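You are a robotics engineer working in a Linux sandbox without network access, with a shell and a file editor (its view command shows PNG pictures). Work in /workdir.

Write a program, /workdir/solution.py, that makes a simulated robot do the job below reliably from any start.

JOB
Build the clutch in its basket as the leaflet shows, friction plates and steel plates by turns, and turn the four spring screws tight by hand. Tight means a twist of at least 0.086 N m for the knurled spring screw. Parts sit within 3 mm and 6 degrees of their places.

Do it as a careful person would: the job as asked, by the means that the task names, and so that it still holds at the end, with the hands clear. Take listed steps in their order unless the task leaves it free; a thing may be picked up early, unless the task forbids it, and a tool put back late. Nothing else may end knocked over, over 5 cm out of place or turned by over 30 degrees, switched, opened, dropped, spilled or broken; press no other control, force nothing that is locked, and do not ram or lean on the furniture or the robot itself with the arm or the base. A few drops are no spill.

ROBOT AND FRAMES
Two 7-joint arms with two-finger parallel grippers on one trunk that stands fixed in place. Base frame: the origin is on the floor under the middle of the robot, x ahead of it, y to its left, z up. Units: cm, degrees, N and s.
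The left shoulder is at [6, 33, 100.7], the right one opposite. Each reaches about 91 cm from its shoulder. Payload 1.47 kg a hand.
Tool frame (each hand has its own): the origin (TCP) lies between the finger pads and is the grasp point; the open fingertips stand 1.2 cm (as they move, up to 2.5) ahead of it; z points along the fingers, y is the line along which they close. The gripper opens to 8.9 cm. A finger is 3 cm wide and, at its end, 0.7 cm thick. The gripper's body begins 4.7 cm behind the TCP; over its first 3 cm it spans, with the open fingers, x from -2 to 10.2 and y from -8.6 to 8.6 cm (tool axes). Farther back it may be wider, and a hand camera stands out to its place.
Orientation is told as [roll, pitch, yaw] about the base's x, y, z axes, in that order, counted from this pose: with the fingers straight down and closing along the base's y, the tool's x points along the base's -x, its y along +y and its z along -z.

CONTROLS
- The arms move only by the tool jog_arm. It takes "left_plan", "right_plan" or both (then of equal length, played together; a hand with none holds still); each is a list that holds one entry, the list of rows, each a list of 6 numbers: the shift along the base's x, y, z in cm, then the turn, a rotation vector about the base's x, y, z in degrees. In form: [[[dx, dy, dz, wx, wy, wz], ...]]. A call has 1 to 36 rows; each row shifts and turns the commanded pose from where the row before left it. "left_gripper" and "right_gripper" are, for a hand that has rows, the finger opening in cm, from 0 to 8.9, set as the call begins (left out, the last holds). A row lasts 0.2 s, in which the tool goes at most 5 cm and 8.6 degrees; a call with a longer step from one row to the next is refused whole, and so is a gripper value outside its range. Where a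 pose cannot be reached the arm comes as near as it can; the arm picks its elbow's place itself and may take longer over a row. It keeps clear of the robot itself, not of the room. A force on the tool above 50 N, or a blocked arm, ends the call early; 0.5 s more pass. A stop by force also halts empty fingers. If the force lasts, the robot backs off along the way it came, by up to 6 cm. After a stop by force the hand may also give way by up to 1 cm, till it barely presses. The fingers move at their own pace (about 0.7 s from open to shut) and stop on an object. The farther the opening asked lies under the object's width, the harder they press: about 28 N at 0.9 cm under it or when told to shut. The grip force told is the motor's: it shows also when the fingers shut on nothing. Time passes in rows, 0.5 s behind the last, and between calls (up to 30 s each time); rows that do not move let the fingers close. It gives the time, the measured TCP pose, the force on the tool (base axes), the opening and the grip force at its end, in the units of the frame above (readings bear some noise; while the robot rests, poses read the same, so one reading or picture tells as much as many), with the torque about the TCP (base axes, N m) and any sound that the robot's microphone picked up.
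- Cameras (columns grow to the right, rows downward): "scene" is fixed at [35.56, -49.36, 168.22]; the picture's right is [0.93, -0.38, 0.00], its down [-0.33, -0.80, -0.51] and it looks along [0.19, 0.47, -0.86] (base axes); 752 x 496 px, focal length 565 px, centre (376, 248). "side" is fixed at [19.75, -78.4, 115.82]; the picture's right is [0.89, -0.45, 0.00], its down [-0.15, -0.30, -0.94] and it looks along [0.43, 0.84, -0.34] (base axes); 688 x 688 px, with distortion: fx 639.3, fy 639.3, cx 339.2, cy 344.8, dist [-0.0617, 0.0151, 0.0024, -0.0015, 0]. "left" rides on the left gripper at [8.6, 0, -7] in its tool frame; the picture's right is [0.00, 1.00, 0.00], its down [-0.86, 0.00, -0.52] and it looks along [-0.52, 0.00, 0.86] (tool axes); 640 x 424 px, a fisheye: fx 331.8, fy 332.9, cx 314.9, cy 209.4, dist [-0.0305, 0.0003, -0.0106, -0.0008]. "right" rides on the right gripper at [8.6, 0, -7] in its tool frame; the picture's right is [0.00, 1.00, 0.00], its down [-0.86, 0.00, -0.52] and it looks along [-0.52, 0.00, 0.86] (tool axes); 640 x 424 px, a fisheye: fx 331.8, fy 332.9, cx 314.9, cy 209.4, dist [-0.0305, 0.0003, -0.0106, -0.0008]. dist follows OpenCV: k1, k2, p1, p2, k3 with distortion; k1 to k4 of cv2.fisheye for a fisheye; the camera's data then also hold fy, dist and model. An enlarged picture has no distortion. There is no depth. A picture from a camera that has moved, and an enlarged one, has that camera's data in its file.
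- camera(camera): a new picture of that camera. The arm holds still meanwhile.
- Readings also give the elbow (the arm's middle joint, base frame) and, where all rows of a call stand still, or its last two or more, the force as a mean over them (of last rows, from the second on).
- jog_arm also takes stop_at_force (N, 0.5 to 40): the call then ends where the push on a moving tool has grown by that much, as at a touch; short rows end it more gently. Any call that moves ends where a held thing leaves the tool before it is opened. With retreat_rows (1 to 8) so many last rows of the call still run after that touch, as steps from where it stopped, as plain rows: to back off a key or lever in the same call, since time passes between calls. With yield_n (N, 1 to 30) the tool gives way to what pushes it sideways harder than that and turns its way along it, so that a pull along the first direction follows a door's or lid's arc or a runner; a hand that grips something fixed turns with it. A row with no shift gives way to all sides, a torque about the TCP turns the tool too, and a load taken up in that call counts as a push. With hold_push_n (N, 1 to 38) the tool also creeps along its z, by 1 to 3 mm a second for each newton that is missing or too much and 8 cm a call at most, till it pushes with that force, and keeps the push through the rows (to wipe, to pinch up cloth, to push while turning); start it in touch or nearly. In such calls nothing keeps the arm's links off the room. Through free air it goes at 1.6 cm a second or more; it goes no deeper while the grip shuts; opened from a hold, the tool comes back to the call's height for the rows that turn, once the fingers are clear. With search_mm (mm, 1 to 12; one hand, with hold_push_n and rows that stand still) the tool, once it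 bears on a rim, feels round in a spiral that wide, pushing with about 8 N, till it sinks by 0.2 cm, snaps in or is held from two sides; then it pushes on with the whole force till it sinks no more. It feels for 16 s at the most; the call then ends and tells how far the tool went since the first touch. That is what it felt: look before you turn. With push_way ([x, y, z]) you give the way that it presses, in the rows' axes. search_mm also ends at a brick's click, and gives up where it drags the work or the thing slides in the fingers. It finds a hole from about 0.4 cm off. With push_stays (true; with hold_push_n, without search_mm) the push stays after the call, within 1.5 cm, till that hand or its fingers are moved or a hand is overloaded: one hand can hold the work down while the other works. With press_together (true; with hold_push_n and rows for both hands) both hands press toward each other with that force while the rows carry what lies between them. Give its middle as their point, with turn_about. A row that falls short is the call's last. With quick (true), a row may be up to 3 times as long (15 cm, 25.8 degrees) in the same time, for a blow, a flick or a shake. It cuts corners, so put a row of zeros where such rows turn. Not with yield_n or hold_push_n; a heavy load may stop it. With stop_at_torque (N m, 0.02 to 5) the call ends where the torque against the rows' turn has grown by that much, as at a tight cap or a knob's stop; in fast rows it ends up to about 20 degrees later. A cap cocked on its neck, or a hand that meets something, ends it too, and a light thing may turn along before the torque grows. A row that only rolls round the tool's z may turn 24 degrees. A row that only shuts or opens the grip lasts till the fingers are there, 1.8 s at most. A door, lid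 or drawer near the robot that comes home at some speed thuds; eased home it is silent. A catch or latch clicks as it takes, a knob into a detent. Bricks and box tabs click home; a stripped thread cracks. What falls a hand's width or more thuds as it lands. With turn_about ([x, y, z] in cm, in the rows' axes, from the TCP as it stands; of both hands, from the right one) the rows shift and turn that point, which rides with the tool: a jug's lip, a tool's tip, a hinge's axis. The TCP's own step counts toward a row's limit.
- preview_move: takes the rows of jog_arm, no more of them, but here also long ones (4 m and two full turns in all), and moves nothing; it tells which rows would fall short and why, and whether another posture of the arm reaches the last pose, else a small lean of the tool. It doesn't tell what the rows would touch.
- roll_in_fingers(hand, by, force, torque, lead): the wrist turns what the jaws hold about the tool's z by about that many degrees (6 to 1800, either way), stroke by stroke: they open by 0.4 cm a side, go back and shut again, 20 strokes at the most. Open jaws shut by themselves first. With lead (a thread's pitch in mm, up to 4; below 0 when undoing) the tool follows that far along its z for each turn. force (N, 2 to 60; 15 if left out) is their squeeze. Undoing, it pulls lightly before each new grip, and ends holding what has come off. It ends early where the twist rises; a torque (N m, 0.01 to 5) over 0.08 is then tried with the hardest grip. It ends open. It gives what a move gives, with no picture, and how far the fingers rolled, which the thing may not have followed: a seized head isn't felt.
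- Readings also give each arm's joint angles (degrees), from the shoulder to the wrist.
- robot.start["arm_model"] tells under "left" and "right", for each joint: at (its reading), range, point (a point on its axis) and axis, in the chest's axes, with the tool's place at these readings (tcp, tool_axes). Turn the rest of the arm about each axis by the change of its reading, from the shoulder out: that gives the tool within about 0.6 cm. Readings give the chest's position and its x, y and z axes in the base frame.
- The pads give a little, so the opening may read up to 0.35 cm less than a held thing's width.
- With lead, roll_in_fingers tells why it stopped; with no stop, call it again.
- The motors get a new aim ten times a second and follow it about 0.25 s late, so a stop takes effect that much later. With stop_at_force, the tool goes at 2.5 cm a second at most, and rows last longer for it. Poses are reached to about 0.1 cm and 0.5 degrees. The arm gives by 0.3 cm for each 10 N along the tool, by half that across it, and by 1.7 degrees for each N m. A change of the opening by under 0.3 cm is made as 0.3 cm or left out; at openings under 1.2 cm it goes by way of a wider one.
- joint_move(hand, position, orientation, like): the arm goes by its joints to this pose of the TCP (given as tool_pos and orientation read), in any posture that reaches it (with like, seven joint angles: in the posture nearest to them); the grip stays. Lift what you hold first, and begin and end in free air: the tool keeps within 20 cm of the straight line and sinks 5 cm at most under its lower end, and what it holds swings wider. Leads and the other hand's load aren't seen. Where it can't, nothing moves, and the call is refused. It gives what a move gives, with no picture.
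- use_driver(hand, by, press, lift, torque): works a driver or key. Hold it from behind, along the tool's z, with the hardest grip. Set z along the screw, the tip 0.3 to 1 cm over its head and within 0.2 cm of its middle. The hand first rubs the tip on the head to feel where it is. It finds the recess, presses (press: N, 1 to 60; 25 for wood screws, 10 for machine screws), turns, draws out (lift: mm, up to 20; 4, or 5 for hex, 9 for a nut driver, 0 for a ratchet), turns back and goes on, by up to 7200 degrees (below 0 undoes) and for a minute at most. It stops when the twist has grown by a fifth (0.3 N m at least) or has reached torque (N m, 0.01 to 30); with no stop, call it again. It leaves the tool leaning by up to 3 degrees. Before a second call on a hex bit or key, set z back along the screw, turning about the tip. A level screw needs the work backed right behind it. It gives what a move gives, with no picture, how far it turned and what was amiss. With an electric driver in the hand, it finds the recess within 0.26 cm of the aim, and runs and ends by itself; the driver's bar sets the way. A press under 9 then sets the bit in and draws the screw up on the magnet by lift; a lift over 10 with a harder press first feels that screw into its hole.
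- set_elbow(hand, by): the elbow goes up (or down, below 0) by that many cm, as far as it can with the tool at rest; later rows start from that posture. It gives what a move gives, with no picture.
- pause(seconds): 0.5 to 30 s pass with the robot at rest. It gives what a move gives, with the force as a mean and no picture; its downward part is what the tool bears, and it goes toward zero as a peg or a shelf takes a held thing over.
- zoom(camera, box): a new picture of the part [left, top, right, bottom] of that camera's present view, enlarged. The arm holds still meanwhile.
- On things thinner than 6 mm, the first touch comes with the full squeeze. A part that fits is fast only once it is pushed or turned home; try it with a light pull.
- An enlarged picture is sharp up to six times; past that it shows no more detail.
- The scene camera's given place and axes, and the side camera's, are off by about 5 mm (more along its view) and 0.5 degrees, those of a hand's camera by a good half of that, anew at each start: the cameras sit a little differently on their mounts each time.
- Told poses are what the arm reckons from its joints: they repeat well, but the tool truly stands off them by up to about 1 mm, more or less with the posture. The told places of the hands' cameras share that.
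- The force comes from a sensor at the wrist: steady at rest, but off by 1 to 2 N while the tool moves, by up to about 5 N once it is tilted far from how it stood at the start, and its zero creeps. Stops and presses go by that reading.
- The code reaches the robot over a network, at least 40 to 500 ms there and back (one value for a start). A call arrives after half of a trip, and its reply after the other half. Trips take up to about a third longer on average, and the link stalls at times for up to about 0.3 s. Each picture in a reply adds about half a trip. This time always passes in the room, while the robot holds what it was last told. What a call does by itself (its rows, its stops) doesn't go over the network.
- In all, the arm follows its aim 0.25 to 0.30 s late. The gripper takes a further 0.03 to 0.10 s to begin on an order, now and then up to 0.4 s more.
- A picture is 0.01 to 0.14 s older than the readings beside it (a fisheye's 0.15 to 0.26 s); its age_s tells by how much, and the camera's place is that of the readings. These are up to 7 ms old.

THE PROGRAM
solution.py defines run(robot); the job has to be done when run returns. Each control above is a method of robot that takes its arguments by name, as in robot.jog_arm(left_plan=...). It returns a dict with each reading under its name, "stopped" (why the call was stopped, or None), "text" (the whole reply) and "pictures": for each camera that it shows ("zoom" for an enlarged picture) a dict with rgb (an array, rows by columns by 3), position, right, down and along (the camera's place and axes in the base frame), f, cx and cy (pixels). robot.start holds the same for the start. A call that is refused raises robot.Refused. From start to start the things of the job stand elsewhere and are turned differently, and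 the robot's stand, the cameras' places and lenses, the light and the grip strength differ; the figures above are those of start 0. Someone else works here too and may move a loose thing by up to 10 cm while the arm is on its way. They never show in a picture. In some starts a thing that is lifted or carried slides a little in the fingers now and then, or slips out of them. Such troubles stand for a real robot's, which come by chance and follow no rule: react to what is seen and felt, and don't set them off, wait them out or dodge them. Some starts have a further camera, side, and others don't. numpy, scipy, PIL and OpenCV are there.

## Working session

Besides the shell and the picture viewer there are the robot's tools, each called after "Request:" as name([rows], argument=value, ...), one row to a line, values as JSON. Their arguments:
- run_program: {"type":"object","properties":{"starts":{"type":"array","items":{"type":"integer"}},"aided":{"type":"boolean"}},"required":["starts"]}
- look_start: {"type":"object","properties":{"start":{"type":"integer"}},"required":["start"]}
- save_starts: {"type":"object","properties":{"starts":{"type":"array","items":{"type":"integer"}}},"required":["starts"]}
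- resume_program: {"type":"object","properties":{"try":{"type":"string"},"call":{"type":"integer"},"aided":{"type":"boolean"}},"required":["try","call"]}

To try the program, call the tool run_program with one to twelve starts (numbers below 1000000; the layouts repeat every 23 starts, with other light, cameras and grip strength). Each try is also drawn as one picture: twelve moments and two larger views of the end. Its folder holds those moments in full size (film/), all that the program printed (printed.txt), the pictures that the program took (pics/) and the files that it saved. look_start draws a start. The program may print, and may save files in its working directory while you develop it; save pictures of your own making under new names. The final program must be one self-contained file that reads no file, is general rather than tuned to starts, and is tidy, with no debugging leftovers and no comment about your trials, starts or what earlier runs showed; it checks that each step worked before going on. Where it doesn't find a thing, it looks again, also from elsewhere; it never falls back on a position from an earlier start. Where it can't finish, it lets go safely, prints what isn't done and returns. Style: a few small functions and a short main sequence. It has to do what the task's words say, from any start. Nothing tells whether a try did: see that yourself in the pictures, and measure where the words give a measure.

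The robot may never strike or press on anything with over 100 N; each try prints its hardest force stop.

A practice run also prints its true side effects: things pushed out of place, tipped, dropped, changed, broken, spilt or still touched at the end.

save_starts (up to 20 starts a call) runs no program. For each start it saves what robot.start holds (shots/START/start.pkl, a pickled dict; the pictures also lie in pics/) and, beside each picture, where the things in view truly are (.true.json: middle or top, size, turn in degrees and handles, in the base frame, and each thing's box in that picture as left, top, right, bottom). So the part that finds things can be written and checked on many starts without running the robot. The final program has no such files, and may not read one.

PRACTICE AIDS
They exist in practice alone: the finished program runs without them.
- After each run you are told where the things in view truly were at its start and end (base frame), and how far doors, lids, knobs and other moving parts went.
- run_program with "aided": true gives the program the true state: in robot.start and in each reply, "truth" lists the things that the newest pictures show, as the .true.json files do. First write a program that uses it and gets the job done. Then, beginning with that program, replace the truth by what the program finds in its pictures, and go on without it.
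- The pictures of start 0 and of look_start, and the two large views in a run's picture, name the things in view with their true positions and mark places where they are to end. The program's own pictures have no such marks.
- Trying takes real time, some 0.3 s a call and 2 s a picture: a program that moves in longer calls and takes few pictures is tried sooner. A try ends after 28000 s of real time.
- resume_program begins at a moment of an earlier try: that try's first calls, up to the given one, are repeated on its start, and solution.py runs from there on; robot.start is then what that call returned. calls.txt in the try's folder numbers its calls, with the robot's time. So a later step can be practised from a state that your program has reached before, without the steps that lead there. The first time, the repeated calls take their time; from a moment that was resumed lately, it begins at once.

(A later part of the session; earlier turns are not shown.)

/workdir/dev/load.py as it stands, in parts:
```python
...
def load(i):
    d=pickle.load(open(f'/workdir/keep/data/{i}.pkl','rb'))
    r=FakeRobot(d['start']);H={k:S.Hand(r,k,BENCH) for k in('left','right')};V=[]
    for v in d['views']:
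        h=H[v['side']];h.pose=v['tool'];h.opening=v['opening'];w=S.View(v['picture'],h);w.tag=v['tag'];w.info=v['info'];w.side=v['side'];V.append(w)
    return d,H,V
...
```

```bash
cd /workdir && cat src/i_handle.py src/j_main.py dev/hook.py dev/load.py dev/sub.py dev/build.sh
```

```text
# ---------------------------------------------------------------- picking and placing

def crowding(found, T, opening):
    """How much of the gripper at pose T is low, and over places that were not seen to be clear."""
    points = apply(T, hand_points(round(opening, 1)) * [1.2, 1.05, 1])
    height = points[:, 2] - found.hand.basket[2, 3]
    if height.min() > CLUTTER:
        return 0
    under, height = (points + np.outer(1.4 - height, Z))[None, height < CLUTTER], height[height < CLUTTER]
    clear = [view.sample(view.shows["table"], under) + view.sample(view.shows["flat"], under) * (height > 2.2)
             for view in found.views]
    return np.sum((1 - np.max(clear, axis=0)) * np.where(height < 2.2, 0.3, 0.1))


def both_strains(hand, T, opening):
    first = strain(hand, T, opening)
    return first if first == np.inf else max(first, strain(hand, raised(T, HOVER), opening))


def letting_go(hand, part, grip, goals, limit):
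    """The cheapest of the goals at which a part in this grip can be let go: its cost, and the part's pose then."""
    best, opening = (limit, None), grip.width + part.release
    for cost, goal in goals:
        T = hand.basket @ goal @ grip.pose
        if cost < best[0] and hand.stretch(T) < 64 and gap(hand, raised(T, part.drop), opening) >= 0:
            drop = next(drop for drop in np.linspace(0, part.drop, 16) if gap(hand, raised(T, drop), opening) >= 0)
            cost += drop + both_strains(hand, raised(T, drop), opening)
            best = min(best, (cost, raised(goal, drop)), key=lambda option: option[0])
    return best


def plan(part, found, goals):
    """The cheapest way to take a found part to one of the goals: a hand, its grip and the pose to let go in."""
    options, best = [], (np.inf, None)
    for hand, grip in itertools.product(found.hand.bench.hands, part.grips(found.pose, found.hand.basket[2, 3])):
        T, opening = found.pose @ grip.pose, grip.width + part.approach
        if T[2, 2] < -0.55 and hand.stretch(T) < 64 and gap(hand, raised(T, 0.1), opening) >= 0:
            options.append((grip.cost + crowding(found, T, opening) + 2 * (hand is not found.hand), hand, grip))
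    for cost, hand, grip in sorted(options, key=lambda option: option[0])[:150]:
        if cost < best[0]:
            cost += both_strains(hand, raised(found.pose @ grip.pose, 0.1), grip.width + part.approach)
        if cost < best[0]:
            more, goal = letting_go(hand, part, grip, goals, best[0] - cost)
            best = best if goal is None else (cost + more, (hand, grip, goal))
    if best[1] is None:
        raise Trouble(f"the {part.name} lies where it can't be gripped")
    return best[1]


def free_goals(part, found):
    """Places on the bare table, in easy reach, to lay a part on; a small one points its top away from the arm."""
    hand = found.hand
    grid = level_grid(found.pose[:3, 3] * [1, 1, 0] + Z * (hand.basket[2, 3] + 0.7), 36, 0.4)
    bare = np.max([view.sample(view.shows["table"], grid) for view in found.views], axis=0) > 0.5
    room = 0.4 * ndimage.distance_transform_edt(ndimage.binary_closing(bare))
    out = np.hypot(*(grid - hand.shoulder).T[:2]).T
    far = np.hypot(*(grid - found.pose[:3, 3]).T[:2]).T
    score = np.minimum(room - part.radius, 3.5) - np.maximum(abs(out - 54) - 9, 0) / 3 - far / 40
    goals = []
    for _ in range(3):
        place = grid.reshape(-1, 3)[score.argmax()] - Z * 0.7
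        if room.flat[score.argmax()] > part.radius + 1:
            course = bearing(place - hand.shoulder)
            goals += [(abs(turn) / 120 - score.max(), inverse(hand.basket) @ part.lying(place, course + turn))
                      for turn in range(-180, 180, 30)]
        score[np.hypot(*(grid - place).T[:2]).T < 8] = -99
    return [(8 + cost - min(goal[0] for goal in goals), T) for cost, T in goals]


def refit(hand, part, T, stiffness):
    """Looks again at a part that should be at pose T, and gives its pose."""
    view = hand.look(T[:3, 3], part.radius + 1.2)
    tries = [fit(part.shape, [view], T, reaches, stiffness) for reaches in ((0.15, 0.1, 0.08), (0.5, 0.3, 0.2, 0.12, 0.08))]
    T, quality = max(tries, key=lambda found: found[1])
    if quality < 0.35:
        raise Trouble(f"the {part.name} is not where it was")
    return T


def pick(hand, part, T, grip):
    """Takes up a part that was seen at pose T; gives its pose in the tool frame."""
    travel(hand, raised(T @ grip.pose, HOVER), grip.width + part.approach)
    T = refit(hand, part, T, np.maximum(PINCHED, np.repeat([0, 0.02], 3) * [0, 0, 0, 1, 1, 0]))
    if lower(hand, T @ grip.pose) > 0.3:
        raise Trouble(f"the fingers met something on their way to the {part.name}")
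    hand.set_fingers(grip.width + part.hold)
    if part.hold < 0 and abs(hand.opening - grip.width) > 0.3:
        raise Trouble(f"the grip on the {part.name} is {hand.opening} cm wide")
    held = inverse(hand.pose) @ T
    if not rise(hand):
        raise Trouble(f"the {part.name} did not come up")
    T = refit(hand, part, hand.pose @ held, PINCHED)
    return inverse(hand.pose) @ T


def place(hand, part, held, goal, width):
    """Brings a held part to a goal in the basket's frame, and lets it go there."""
    goal = hand.basket @ goal
    travel(hand, raised(goal @ inverse(held), HOVER), load=apply(held, part.hull))
    T = refit(hand, part, hand.pose @ held, PINCHED)
    end = goal @ inverse(T) @ hand.pose
    hand.follow([raised(end, HOVER - 1)], pace=0.5)
    short = lower(hand, end, 4)
    hand.set_fingers(width + part.release)
    rise(hand)


def move(part, found, seats):
    """Takes a part to one of its seats or, where no good grip allows that, to a handier place; tells who did, and where."""
    hand, grip, goal = plan(part, found, [(0, seat) for seat in seats] + free_goals(part, found))
    place(hand, part, pick(hand, part, found.pose, grip), goal, grip.width)
    return hand, goal


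# ---------------------------------------------------------------- the job

def set_up(robot):
    """Finds the basket and the leaflet, and gauges both hands' cameras on the basket."""
    bench = Bench()
    bench.hands = [Hand(robot, side, bench) for side in ("left", "right")]
    views = [hand.first_view for hand in bench.hands]
    guess = spot_basket(views)
    for hand in bench.hands:
        hand.basket = guess
    bench.leaflet = spot_leaflet(views, guess)
    for hand in bench.hands:
        hub = apply(guess, Z * 4)
        out = np.clip(1.6 * (np.hypot(*(hub - hand.shoulder)[:2]) - 60), 0, 30)
        sides = (17, out), (13, out, 0, 110), (13, out, 0, -110), (13, out + 25), (13, out + 5, -30 * np.sign(hand.shoulder[1]))
        if not calibrate(hand, [hand.look(hub, 10) for side in sides if look_from(hand, hub, *side)], guess):
            raise Trouble("the basket is not clear to see")
        guess = hand.basket
    bench.leaflet = spot_leaflet(views, guess)
    return bench


def build_in(bench, part, seat):
    """Brings a part to its seat, which is told in the basket's frame; gives how it was seen there."""
    goals = [seat @ pose(turn=Z * turn) for turn in range(0, 360, part.period)]
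    found = None
    for _ in range(8):
        try:
            hand, goal = move(part, found or search(bench, part), goals)
            T = hand.basket @ (goal if distance(goal, seat) > 5 else seat)
            found = inspect(hand, part, T[:3, 3], [(T @ landing, LOOSE) for landing in part.landings()])
            if not found and part is SPRING: return
            if found and part.lies_in(inverse(hand.basket @ seat) @ found.pose):
                return found
        except Trouble as trouble:
            print(trouble)
            raise
    raise Trouble(f"a {part.name} is not in its place")


def tighten(hand, seat):
    """Rolls a screw that stands in its post till it is tight."""
    head = hand.basket @ seat
    turns = bearing(seat[:3, 3]) + np.arange(0, 360, 90)
    T = min((head @ grip.pose for grip in pinches(turns, 0, 0.35, 1.7)), key=lambda T: strain(hand, raised(T, 1), 3.6))
    travel(hand, raised(T, HOVER), 3.6)
    lower(hand, T)
    for torque in (0.12, 0.14):
        for _ in range(5):
            reply = hand.read(hand.robot.roll_in_fingers(hand=hand.side, by=1800, force=15, torque=torque, lead=1))
            if "rose to the torque" in reply["text"]:
                break
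    rise(hand)


def run(robot):
    bench = set_up(robot)
    for part, top in ((FRICTION, 3.87), (STEEL, 4.0), (FRICTION, 4.32), (STEEL, 4.45), (FRICTION, 4.77), (PRESSURE, 5.5)):
        build_in(bench, part, pose(Z * top))
    bench.add([0 * Z], 5.8, 5.6)
    bench.add([0 * Z], 1.1, 6.85)
    for post in POSTS:
        build_in(bench, SPRING, pose(post + Z * 6.7))
        bench.add([post], 0.9, 7.85)
    for post in POSTS:
        build_in(bench, SCREW, pose(post + Z * 8.5))
        tighten(bench.hands[0], pose(post + Z * 8.45))
        bench.add([post], 1, 9)
    for hand in bench.hands:
        park(hand)


# ======== dev hook
import pickle as _pk, time as _time, traceback as _tb
np.set_printoptions(precision=2, suppress=True, linewidth=170)
_S = dict(n=0, truth=[], t=0, recs=[], views={})
def _log(*a):
    with open('log.txt', 'a') as f: print('[%d %.0fs]' % (_S['n'], _S['t']), *a, file=f)
class _Robot:
    def __init__(s, r): s.r = r; s.start = r.start; s.Refused = r.Refused
    def __getattr__(s, name):
        def call(**kw):
            _S['n'] += 1
            try: rep = getattr(s.r, name)(**kw)
            except s.r.Refused as e: _log('REFUSED', name, e); raise
            _S['t'] = rep.get('time', _S['t'])
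            if rep.get('truth'): _S['truth'] = rep['truth']
            extra = [l[:170] for l in rep['text'].split('\n') if not l.startswith(('left_', 'right_', 'time', 'chest')) and 'joints allow' not in l]
            if name not in ('zoom', 'camera', 'set_elbow') and (rep['stopped'] or name != 'jog_arm' or extra): _log('  ', name, extra)
            return rep
        return call
def _near(p, word):
    c = [t for t in _S['truth'] if word in t['name'] and ('screw' not in t['name'] or word == 'screw') and 'block' not in t['name'] and 'centre' in t]
    if not c: return ''
    t = min(c, key=lambda t: np.linalg.norm(np.array(t['centre']) - p))
    return 'err %s true tilt %s' % (p - t['centre'], t.get('tilt'))
_C = {'friction plate': -.15, 'steel plate': -.1, 'pressure plate': .3, 'spring': 0, 'screw': -.2}
def _desc(part, T):
    c = apply(T, Z * _C[part.name]); return '%s tilt %.0f %s' % (c, tilt(T), _near(c, part.name))
_vi = View.__init__
def _view_init(s, picture, hand):
    _vi(s, picture, hand); s.call = _S['n']
    if picture is not hand.robot.start['pictures'][hand.side]: _S['views'][s.call] = dict(side=hand.side, tool=s.tool, opening=s.opening, picture={k: v for k, v in picture.items() if k != 'rgb'})
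View.__init__ = _view_init
def _wrap(name, after):
    f = globals()[name]
    def g(*a, **k):
        t0 = _time.process_time(); n0 = _S['n']
        try: r = f(*a, **k)
        except Trouble as e: _log(name, 'TROUBLE', e); _S['recs'].append((name + '!', n0, _S['n'], [x for x in a if isinstance(x, np.ndarray)])); raise
        after(r, _time.process_time() - t0, n0, *a, **k); return r
    globals()[name] = g
_q = []
_wrap('fit', lambda r, dt, n0, *a, **k: _q.append(r[1]))
def _best():
    q = max(_q, default=0); _q.clear(); return 'q%.2f' % q
def _ins(r, dt, n0, hand, part, point, *a, **k):
    _log('inspect', hand.side[0], part.name, _best(), _desc(part, r.pose) if r else ('NONE at', point), '%.1fs' % dt)
    _S['recs'].append(('inspect', n0, _S['n'], part.name, point, r and r.pose, a, k.get('starts')))
_wrap('inspect', _ins)
def _ref(r, dt, n0, hand, part, T, *a, **k):
    _log('  refit', _best(), 'moved', step_between(T, r), _desc(part, r)); _S['recs'].append(('refit', n0, _S['n'], part.name, T, r))
_wrap('refit', _ref)
def _plan(r, dt, n0, part, found, goals):
    _log('plan', r[0].side[0], 'cost %.1f crowd %.1f w%.2f lean %.0f goal %s' % (r[1].cost, crowding(found, found.pose @ r[1].pose, r[1].width + part.approach), r[1].width, angle_between(r[1].pose[:3, 2], -Z), r[2][:3, 3]), '%.1fs' % dt)
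_wrap('plan', _plan)
_wrap('lower', lambda r, dt, n0, hand, *a, **k: _log('  lower off %.2f' % r, 'F', hand.force, 'j', hand.joints.round()))
def _cal(r, dt, n0, hand, views, guess):
    _log('calibrate', hand.side, r, len(views), hand.basket[:3, 3], hand.camera[:3, 3], np.round(sorted(_q)[::-1][:40:4], 2)); _q.clear(); _S[hand.side] = dict(camera=hand.camera, basket=hand.basket, colour=hand.table_colour); _S['bench'] = hand.bench
_wrap('calibrate', _cal)
def _sw(r, dt, n0, hand, T, *a, **k):
    e = step_between(hand.pose, T)
    if abs(e / np.repeat([.15, .7], 3)).max() > 1: _log('  swing miss', hand.side[0], e, hand.joints.round())
_wrap('swing', _sw)
_wrap('candidates', lambda r, dt, n0, part, view: _log('candidates', part.name, r[:5, :2].round().tolist()))
_run = run
def run(robot):
    try: _run(_Robot(robot))
    except Exception: _log(_tb.format_exc()); print(_tb.format_exc()[-400:])
    _pk.dump(dict(recs=_S['recs'], views=_S['views'], left=_S.get('left'), right=_S.get('right'), leaflet=_S['bench'].leaflet if 'bench' in _S else None, model={k: v for k, v in robot.start.items() if k != 'pictures'}), open('recs.pkl', 'wb'))
import pickle,sys,glob,types,numpy as np
sys.path.insert(0,'/workdir/dev')
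def lib():
    src=''.join(open(f).read() for f in sorted(glob.glob('/workdir/src/*.py')))
    m=types.ModuleType('S');open('/tmp/S_all.py','w').write(src);exec(compile(src,'/tmp/S_all.py','exec'),m.__dict__);return m
S=lib()
class FakeRobot:
    def __init__(s,start): s.start=start
    class Refused(Exception): pass
BENCH=S.Bench()
def load(i):
    d=pickle.load(open(f'/workdir/keep/data/{i}.pkl','rb'))
    r=FakeRobot(d['start']);H={k:S.Hand(r,k,BENCH) for k in('left','right')};V=[]
    for v in d['views']:
        h=H[v['side']];h.pose=v['tool'];h.opening=v['opening'];w=S.View(v['picture'],h);w.tag=v['tag'];w.info=v['info'];w.side=v['side'];V.append(w)
    return d,H,V
PAL={'table':(40,60,140),'dark':(255,0,255),'gold':(255,255,0),'flat':(160,130,90),'red':(255,0,0),'lining':(0,200,0),'steel':(230,230,230)}
def classes(v):
    im=np.zeros_like(v.rgb)
    for k,c in PAL.items(): im[v.shows[k]]=c
    return im
np.set_printoptions(precision=2,suppress=True,linewidth=170)
import cv2
TR={0:(64,4),6:(64,-1),7:(44,9),13:(64,14),16:(64,4),20:(39,14)}
def cal(i):
    d,H,V=load(i)
    for k in H: S.calibrate(H[k],[v for v in V if v.side==k and v.tag=='basket'],S.pose([*TR[i],74]))
    return d,H,V
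def draw(v,P,scale=1.5,col=(0,255,0)):
    im=cv2.resize((255*(v.rgb/255)**.7).astype('uint8'),None,fx=scale,fy=scale,interpolation=cv2.INTER_CUBIC)
    for u in (v.project(P)+.5)*scale-.5: cv2.circle(im,(int(u[0]*8),int(u[1]*8)),8,col,-1,cv2.LINE_AA,3)
    return im
def rimpts(rims,T): return S.apply(T,np.vstack([S.arc(r,np.arange(0,360,10),S.Z*z)[:,:3] for z,r in rims]))
from PIL import Image
import os
class Run:
    """views of a hooked run: R.view(call), R.between(n0,n1), R.recs"""
    def __init__(s,name):
        s.dir=name if os.path.isdir(name) else '/workdir/runs/'+name
        d=s.d=pickle.load(open(s.dir+'/recs.pkl','rb'));s.recs=d['recs']
        import json
        st=dict(d['model']);st['pictures']={k:dict(json.load(open(f'{s.dir}/pics/000_{k}.json')),rgb=np.array(Image.open(f'{s.dir}/pics/000_{k}.png').convert('RGB'))) for k in('left','right')}
        s.bench=S.Bench();s.robot=FakeRobot(st);s.H={k:S.Hand(s.robot,k,s.bench) for k in('left','right')};s.bench.hands=list(s.H.values())
        if d['leaflet'] is not None: s.bench.leaflet=d['leaflet']
        for k,h in s.H.items():
            if d[k]: h.camera,h.basket=d[k].get('camera',h.camera),d[k]['basket']
        s.calls=sorted(c for c in d['views'] if c>0);s.files=dict(zip(s.calls,[f for f in sorted(glob.glob(s.dir+'/pics/*.png'),key=lambda f:int(os.path.basename(f).split('_')[0])) if '/000_' not in f]))
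    def view(s,c):
        v=s.d['views'][c];h=s.H[v['side']];h.pose,h.opening=v['tool'],v['opening']
        w=S.View(dict(v['picture'],rgb=np.array(Image.open(s.files[c]).convert('RGB'))),h);w.call=c;return w
    def between(s,a,b): return [s.view(c) for c in s.calls if a<c<=b]
PARTS={p.name:p for p in (S.FRICTION,S.STEEL,S.PRESSURE,S.SPRING,S.SCREW)}
def show(v,part,T,scale=1,col=(0,255,0)): return draw(v,S.apply(T,part.shape(S.apply(S.inverse(T),v.pose[:3,3]))[:,:3]),scale,col)
def sub(p,a,b):
    p='/workdir/'+(p if '/' in p else __import__('glob').glob('/workdir/src/'+p+'_*.py')[0][9:])
    s=open(p).read();assert s.count(a)==1,(p,a,s.count(a));open(p,'w').write(s.replace(a,b))
def swap(p,name,text):
    """replace top-level def/class `name` by text"""
    import re
    p=__import__('glob').glob('/workdir/src/'+p+'_*.py')[0];s=open(p).read()
    m=re.search(r'^(def|class) '+name+r'\b.*?(?=^\S|\Z)',s,re.S|re.M) ;a=m.start();n=re.search(r'^\S',s[a+1:].split('\n',1)[1],re.M)
    b=len(s) if n is None else a+1+len(s[a+1:].split('\n',1)[0])+1+n.start()
    open(p,'w').write(s[:a]+(text.strip('\n')+'\n\n\n' if text.strip() else '')+s[b:])
#!/bin/bash
# build.sh [extra dev files]: concatenates src (+ hooks) into solution.py
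cd /workdir; cat src/*.py "$@" > solution.py; python -m py_compile solution.py && wc -l solution.py
```

```bash
cd /workdir && cat keep/runs/020_start0/log.txt | cut -c1-190 | sed -n 55,140p; ls runs | tail -5; df -h . | tail -1
```

```text
[175 392s]   lower off 0.06 F [-0.3 -0.7 -1.3] j [ 15.  36.  13.  94.  -6.  39. -15.]
[181 403s] inspect l pressure plate q0.93 [64.01  3.96 79.79] tilt 0 err [ 0.01  0.06 -0.01] true tilt 0 1.5s
[184 412s] candidates spring [[64.0, -33.0], [66.0, -28.0], [64.0, -22.0], [51.0, -2.0], [71.0, -5.0]]
[190 425s] inspect r spring q0.73 [ 63.61 -33.62  75.16] tilt 0 err [ 0.01 -0.02  0.06] true tilt 0 0.7s
[190 425s] plan r cost 0.6 crowd 0.0 w1.75 lean 12 goal [1.91 1.91 6.7 ] 4.0s
[192 433s]   refit q0.93 moved [ 0.01 -0.01 -0.15  0.08  0.25 34.01] [ 63.62 -33.63  75.01] tilt 0 err [ 0.02 -0.03 -0.09] true tilt 0
[193 438s]   lower off 0.04 F [-0.2 -0.4 -0.1] j [-11.  30.  10. 113.   4.  28. -37.]
[196 442s]   refit q0.76 moved [-0.08 -0.01 -0.01 -1.46  2.03  1.06] [ 63.61 -33.7   79.52] tilt 3 err [ 0.01  0.   -0.08] true tilt 0
[198 446s]   refit q0.59 moved [ 0.15  0.08  0.33 -1.47  0.96  0.56] [66.06  5.99 85.51] tilt 2 err [0.06 0.09 0.21] true tilt 3
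[200 452s]   lower off 0.30 F [-1.1 -0.9  2.5] j [27. 46.  8. 78. -8. 42. 10.]
[207 465s] inspect r spring q0.75 ('NONE at', array([65.9 ,  5.91, 80.73])) 0.6s
[209 470s] candidates spring [[66.0, -28.0], [64.0, -22.0], [51.0, -2.0], [84.0, -20.0], [71.0, -5.0]]
[214 480s] inspect r spring q0.75 [ 66.29 -27.74  75.12] tilt 0 err [-0.01  0.06  0.02] true tilt 0 0.6s
[214 480s] plan r cost 0.6 crowd 0.0 w1.75 lean 12 goal [-1.91  1.91  6.7 ] 5.8s
[216 490s]   refit q0.91 moved [-0.12  0.04 -0.24 -0.24  0.11 -0.22] [ 66.16 -27.7   74.88] tilt 0 err [-0.14  0.1  -0.22] true tilt 0
[217 494s]   lower off 0.03 F [ 0.  -0.3  0. ] j [ 13.  34.  -8. 108.   8.  27.  -2.]
[220 498s]   refit q0.75 moved [-0.22  0.03 -0.33 -0.05  1.17 -1.29] [ 65.88 -27.75  78.98] tilt 1 err [-0.42 -0.05 -0.52] true tilt 0
[222 502s]   refit q0.68 moved [0.08 0.07 0.14 1.37 0.07 1.47] [62.22  6.04 85.38] tilt 1 err [-0.18 -0.06 -0.42] true tilt 1
[224 507s]    jog_arm ["stopped in row 6 (right hand): the force on the tool changed by as much as was asked; the commanded pose now lies on the row's line, as far along as the tool got"]
[224 507s]   lower off 1.45 F [-0.3 -0.3  0.3] j [35. 40.  0. 83. -3. 45.  8.]
[230 518s] inspect r spring q0.71 ('NONE at', array([62.08,  5.91, 80.73])) 0.5s
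[232 523s] candidates spring [[64.0, -22.0], [51.0, -2.0], [84.0, -20.0], [71.0, -5.0]]
[237 533s] inspect r spring q0.74 [ 64.07 -22.18  75.13] tilt 0 err [-0.03  0.02  0.03] true tilt 0 0.7s
[237 533s] plan r cost 0.6 crowd 0.0 w1.75 lean 12 goal [ 1.91 -1.91  6.7 ] 6.5s
[239 544s]   refit q0.82 moved [-0.01 -0.01 -0.1  -0.09  0.02  0.08] [ 64.06 -22.19  75.03] tilt 0 err [-0.04  0.01 -0.07] true tilt 0
[240 549s]   lower off 0.08 F [-0.2  0.1  0.1] j [ 20.  31. -10. 112.  12.  25. -10.]
[243 553s]   refit q0.64 moved [-0.14 -0.04 -0.16 -0.62  2.05  1.24] [ 63.94 -22.17  79.34] tilt 2 err [-0.16  0.03 -0.26] true tilt 0
[245 556s]   refit q0.69 moved [ 0.11  0.02  0.29 -1.59  4.93  1.33] [65.96  2.07 85.46] tilt 5 err [ 0.06 -0.03 -0.14] true tilt 3
[247 563s]   lower off 0.10 F [ 0.  -0.1  1.6] j [35. 39. -5. 91.  3. 31.  2.]
[253 574s] inspect r spring q0.67 ('NONE at', array([65.9 ,  2.09, 80.73])) 0.5s
[256 579s] candidates spring [[51.0, -2.0], [71.0, -5.0], [84.0, -20.0], [82.0, -26.0], [67.0, 18.0]]
[261 590s] inspect r spring q0.70 [50.86 -2.72 75.1 ] tilt 0 err [-0.04 -0.02 -0.  ] true tilt 0 0.6s
[261 590s] plan r cost 0.0 crowd 0.0 w1.75 lean 0 goal [-1.91 -1.91  6.7 ] 4.3s
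[263 599s]   refit q0.94 moved [ 0.02 -0.   -0.01 -0.12  0.25  7.75] [50.88 -2.72 75.09] tilt 0 err [-0.02 -0.02 -0.01] true tilt 0
[264 603s]   lower off 0.02 F [ 0.  -0.2 -0.3] j [ 42.  29.  -9. 111.   7.  40. -13.]
[267 607s]   refit q0.75 moved [-0.11 -0.12 -0.06  1.33 -1.35  1.18] [50.78 -2.85 79.48] tilt 2 err [-0.12 -0.05 -0.02] true tilt 0
[269 611s]   refit q0.71 moved [-0.05 -0.02 -0.06 -0.    0.58 -2.05] [62.01  2.07 85.16] tilt 1 err [-0.19 -0.13 -0.14] true tilt 2
[271 615s]    jog_arm ["stopped in row 7 (right hand): the force on the tool changed by as much as was asked; the commanded pose now lies on the row's line, as far along as the tool got"]
[271 615s]   lower off 1.57 F [-0.5 -0.4 -0.1] j [ 39.  48. -12.  67.   9.  68.  -3.]
[278 628s] inspect r spring q0.72 ('NONE at', array([62.09,  2.09, 80.73])) 0.5s
[281 633s] candidates screw [[74.0, -19.0], [85.0, -21.0], [82.0, -24.0], [64.0, -9.0]]
[286 644s] inspect r screw q0.72 [ 74.28 -19.27  76.1 ] tilt 0 err [-0.02  0.03  0.1 ] true tilt 0 1.3s
[286 644s] plan r cost 0.6 crowd 0.0 w1.68 lean 12 goal [1.91 1.91 8.5 ] 1.6s
[288 650s]   refit q0.73 moved [ 0.13  0.01  0.22 -0.03 -0.07  2.07] [ 74.41 -19.25  76.32] tilt 0 err [0.11 0.05 0.32] true tilt 0
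[289 654s]   lower off 0.05 F [-0.3 -0.3 -0.2] j [ 7. 48.  6. 79. -7. 41.  4.]
[292 659s]   refit q0.78 moved [-0.35 -0.08 -0.65 -0.6  -1.28  0.68] [ 74.   -19.36  80.18] tilt 1 err [-0.2  -0.06 -0.32] true tilt 0
[294 662s]   refit q0.61 moved [0.73 0.39 1.17 2.88 0.44 6.03] [66.59  6.31 87.99] tilt 3 err [0.49 0.31 0.79] true tilt 2
[296 667s]    jog_arm ["stopped in row 7 (right hand): the force on the tool changed by as much as was asked; the commanded pose now lies on the row's line, as far along as the tool got"]
[296 667s]   lower off 1.59 F [-0.1 -0.1  0.3] j [ 29.  48.   8.  66. -12.  57.  16.]
[303 680s] inspect r screw q0.55 ('NONE at', array([65.9 ,  5.91, 82.53])) 0.5s
[305 684s] candidates screw [[82.0, -24.0], [85.0, -21.0], [64.0, -9.0]]
[310 694s] inspect r screw q0.70 [ 82.56 -24.85  75.06] tilt 97 err [-0.04 -0.05  0.06] true tilt 98 1.1s
[310 694s] plan r cost 5.5 crowd 0.0 w2.70 lean 90 goal [  3.3  -28.66   0.97] 0.1s
[312 698s]   refit q0.74 moved [-0.06  0.01 -0.31 -0.07  1.03 -0.11] [ 82.5  -24.85  74.75] tilt 97 err [-0.1  -0.05 -0.25] true tilt 98
[313 702s]   lower off 0.11 F [ 0.7 -0.3  1.2] j [10. 58. -4. 72. -2. 24. -5.]
[316 706s]   refit q0.93 moved [-0.06  0.06  0.06  2.48 -1.87 -0.37] [ 82.43 -24.9   79.22] tilt 95 err [-0.07 -0.1  -0.18] true tilt 98
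[319 713s]   refit q0.95 moved [ 0.01 -0.02  0.06  1.91  0.07  0.01] [ 67.06 -24.66  79.57] tilt 98 err [-0.04  0.04 -0.23] true tilt 100
[321 719s]   lower off 0.05 F [-0.4 -0.4 -0.2] j [ 34.  58. -27.  69.  -5.  70.  98.]
[328 736s] inspect r screw q0.76 [ 67.12 -25.06  74.98] tilt 95 err [ 0.02  0.04 -0.02] true tilt 99 1.9s
[328 736s] plan r cost 1.0 crowd 0.0 w1.68 lean 90 goal [1.91 1.91 8.5 ] 0.2s
[330 742s]   refit q0.67 moved [-0.01 -0.02  0.1   3.5   0.92 -0.1 ] [ 67.11 -25.09  75.07] tilt 95 err [0.01 0.01 0.07] true tilt 99
[331 746s]   lower off 0.04 F [-0.1 -0.2 -0.2] j [ 5. 51.  0. 73.  5. 61. -8.]
[334 750s]   refit q0.63 moved [-0.09 -0.03 -0.06 -5.98  2.37  0.  ] [ 67.01 -25.13  79.55] tilt 98 err [-0.09 -0.03  0.05] true tilt 99
[337 758s]   refit q0.42 moved [ -0.1    0.01   0.13  -1.3   -2.9  -14.32] [65.84  5.97 86.99] tilt 3 err [-0.16  0.07  0.09] true tilt 2
[339 764s]    jog_arm ["stopped in row 11 (right hand): the force on the tool changed by as much as was asked; the commanded pose now lies on the row's line, as far along as the tool got"]
[339 764s]   lower off 0.52 F [-0.2 -0.1  0.3] j [  59.   51.  -11.   94. -109.   69.  151.]
[346 781s] inspect r screw q0.75 [65.9   5.94 82.32] tilt 1 err [0.   0.04 0.12] true tilt 0 1.6s
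[350 798s]   lower off 0.07 F [ 0.1 -0.3  0.5] j [ 14.  45.  15.  72. -12.  64. -14.]
[351 858s]    roll_in_fingers ['fingers rolled: 1060.0', 'strokes: 7']
[352 928s]    roll_in_fingers ['fingers rolled: 1070.0', 'strokes: 7']
[353 947s]    roll_in_fingers ['fingers rolled: 1.0', 'strokes: 2', 'stopped: the twist at the wrist rose to the torque asked for']
[354 958s]    roll_in_fingers ['fingers rolled: 1.0', 'strokes: 2', 'stopped: the twist at the wrist rose to the torque asked for']
[358 969s] candidates screw [[85.0, -21.0], [64.0, -9.0]]
[363 979s] inspect r screw q0.76 [ 84.94 -20.28  75.14] tilt 98 err [0.04 0.02 0.14] true tilt 98 1.5s
[363 979s] plan r cost 5.5 crowd 0.0 w2.70 lean 90 goal [  3.39 -32.86   0.97] 0.2s
[365 984s]   refit q0.87 moved [ 0.02 -0.03  0.07 -2.48  6.48  1.08] [ 84.96 -20.3   75.21] tilt 98 err [ 0.06 -0.    0.21] true tilt 98
[366 988s]   lower off 0.06 F [ 0.1  0.2 -0.3] j [  1.  72.  14.  44.   1.  44. -15.]
[369 992s]   refit q0.98 moved [-0.11  0.04 -0.33  0.63  0.09  0.04] [ 84.9  -20.24  79.38] tilt 98 err [-0.1   0.06 -0.12] true tilt 98
[372 999s]   refit q0.93 moved [ 0.01  0.02  0.07 -0.44 -0.49  0.02] [ 67.22 -28.88  79.64] tilt 98 err [-0.08  0.02 -0.06] true tilt 98
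[374 1003s]    jog_arm ['stopped in row 8 (right hand): the held thing left the tool; the commanded pose is now the measured one']
[374 1003s]   lower off 0.74 F [ 0.   0.5 -0.3] j [ -15.   52.   13.   74.   19.   69. -107.]
[381 1019s] inspect r screw q0.00 ('NONE at', array([ 67.4 , -28.86,  75.  ])) 0.5s
[383 1023s] candidates screw [[69.0, -26.0], [64.0, -9.0]]
[388 1033s] inspect r screw q0.73 [ 68.48 -25.38  75.04] tilt 98 err [-0.02  0.02  0.04] true tilt 99 1.4s
[388 1033s] plan r cost 1.0 crowd 5.1 w1.68 lean 90 goal [-1.91  1.91  8.5 ] 0.8s
[390 1039s]   refit q0.84 moved [-0.03  0.06 -0.07 -1.58  1.3   0.31] [ 68.45 -25.31  74.97] tilt 98 err [-0.05  0.09 -0.03] true tilt 99
016_start16
017_start0
018_start0
019_start0
020_start0
/dev/vda        252G  2.8G   79G   4% /
```

```bash
cd /workdir && python - <<'E'
import json
t=json.load(open('shots/0/pics/000_scene.true.json')) if __import__('os').path.exists('shots/0/pics/000_scene.true.json') else None
import glob
print(glob.glob('shots/0/*'),glob.glob('shots/0/pics/*'))
t=t or json.load(open(glob.glob('shots/0/pics/*scene*true.json')[0]))
for x in (t if isinstance(t,list) else t.get('things',t)): print(x)
E
```

```text
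['shots/0/start.pkl', 'shots/0/pics'] ['shots/0/pics/000_scene.png', 'shots/0/pics/000_left.json', 'shots/0/pics/000_left.png', 'shots/0/pics/000_side.true.json', 'shots/0/pics/000_scene.json', 'shots/0/pics/000_scene.true.json', 'shots/0/pics/000_right.true.json', 'shots/0/pics/000_right.png', 'shots/0/pics/000_left.true.json', 'shots/0/pics/000_side.json', 'shots/0/pics/000_right.json', 'shots/0/pics/000_side.png']
{'name': 'brown friction plate', 'centre': [54.0, 25.2, 75.5], 'size': [12.1, 12.1, 0.3], 'yaw': -90.0, 'tilt': 0, 'foot_top_z': [75.4, 75.7], 'box': [305, 142, 352, 177]}
{'name': 'plain steel plate', 'centre': [53.5, -17.6, 75.5], 'size': [10.9, 10.9, 0.2], 'yaw': -80.0, 'tilt': 0, 'foot_top_z': [75.4, 75.6], 'box': [373, 313, 435, 373]}
{'name': 'brown friction plate', 'centre': [54.0, 40.6, 75.5], 'size': [12.1, 12.1, 0.3], 'yaw': -72.0, 'tilt': 0, 'foot_top_z': [75.4, 75.7], 'box': [273, 93, 327, 134]}
{'name': 'plain steel plate', 'centre': [53.4, -32.6, 75.5], 'size': [10.9, 10.9, 0.2], 'yaw': -58.0, 'tilt': 0, 'foot_top_z': [75.4, 75.6], 'box': [407, 390, 475, 459]}
{'name': 'brown friction plate', 'centre': [69.5, 25.2, 75.5], 'size': [12.1, 12.1, 0.3], 'yaw': -54.0, 'tilt': 0, 'foot_top_z': [75.4, 75.7], 'box': [363, 120, 419, 164]}
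{'name': 'red pressure plate', 'centre': [65.3, 47.3, 75.9], 'size': [10.9, 10.9, 2.1], 'yaw': 125.0, 'tilt': 9, 'foot_top_z': [73.8, 78.0], 'box': [315, 64, 361, 98]}
{'name': 'clutch spring', 'centre': [50.9, -2.7, 75.1], 'size': [1.8, 1.8, 2.2], 'yaw': -34.0, 'tilt': 0, 'foot_top_z': [74.0, 76.2]}
{'name': 'clutch spring', 'centre': [64.1, -22.2, 75.1], 'size': [1.8, 1.8, 2.2], 'yaw': 165.0, 'tilt': 0, 'foot_top_z': [74.0, 76.2], 'box': [464, 338, 476, 351]}
{'name': 'clutch spring', 'centre': [66.3, -27.8, 75.1], 'size': [1.8, 1.8, 2.2], 'yaw': 68.0, 'tilt': 0, 'foot_top_z': [74.0, 76.2], 'box': [490, 361, 503, 375]}
{'name': 'clutch spring', 'centre': [63.6, -33.6, 75.1], 'size': [1.8, 1.8, 2.2], 'yaw': -62.0, 'tilt': 0, 'foot_top_z': [74.0, 76.2], 'box': [493, 399, 506, 413]}
{'name': 'knurled spring screw', 'centre': [64.0, -9.2, 75.0], 'size': [2.0, 2.0, 2.7], 'yaw': 67.0, 'tilt': 99, 'foot_top_z': [73.9, 76.2], 'box': [432, 275, 443, 290]}
{'name': 'knurled spring screw', 'centre': [74.3, -19.3, 76.0], 'size': [2.0, 2.0, 2.7], 'yaw': -89.0, 'tilt': 0, 'foot_top_z': [74.7, 77.4], 'box': [509, 300, 520, 312]}
{'name': 'knurled spring screw', 'centre': [82.6, -24.8, 75.0], 'size': [2.0, 2.0, 2.7], 'yaw': 51.0, 'tilt': 98, 'foot_top_z': [73.7, 76.4], 'box': [560, 312, 575, 326]}
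{'name': 'knurled spring screw', 'centre': [84.9, -20.3, 75.0], 'size': [2.0, 2.0, 2.7], 'yaw': -17.0, 'tilt': 98, 'foot_top_z': [73.7, 76.4], 'box': [560, 288, 575, 303]}
{'name': 'wooden plate rest', 'centre': [53.4, -25.1, 74.7], 'size': [28.0, 6.6, 1.4], 'yaw': -91.0, 'tilt': 0, 'foot_top_z': [74.0, 75.4], 'box': [373, 305, 477, 473]}
{'name': 'wooden plate rest', 'centre': [54.0, 32.9, 74.7], 'size': [28.0, 6.6, 1.4], 'yaw': -90.0, 'tilt': 0, 'foot_top_z': [74.0, 75.4], 'box': [278, 91, 349, 186]}
```

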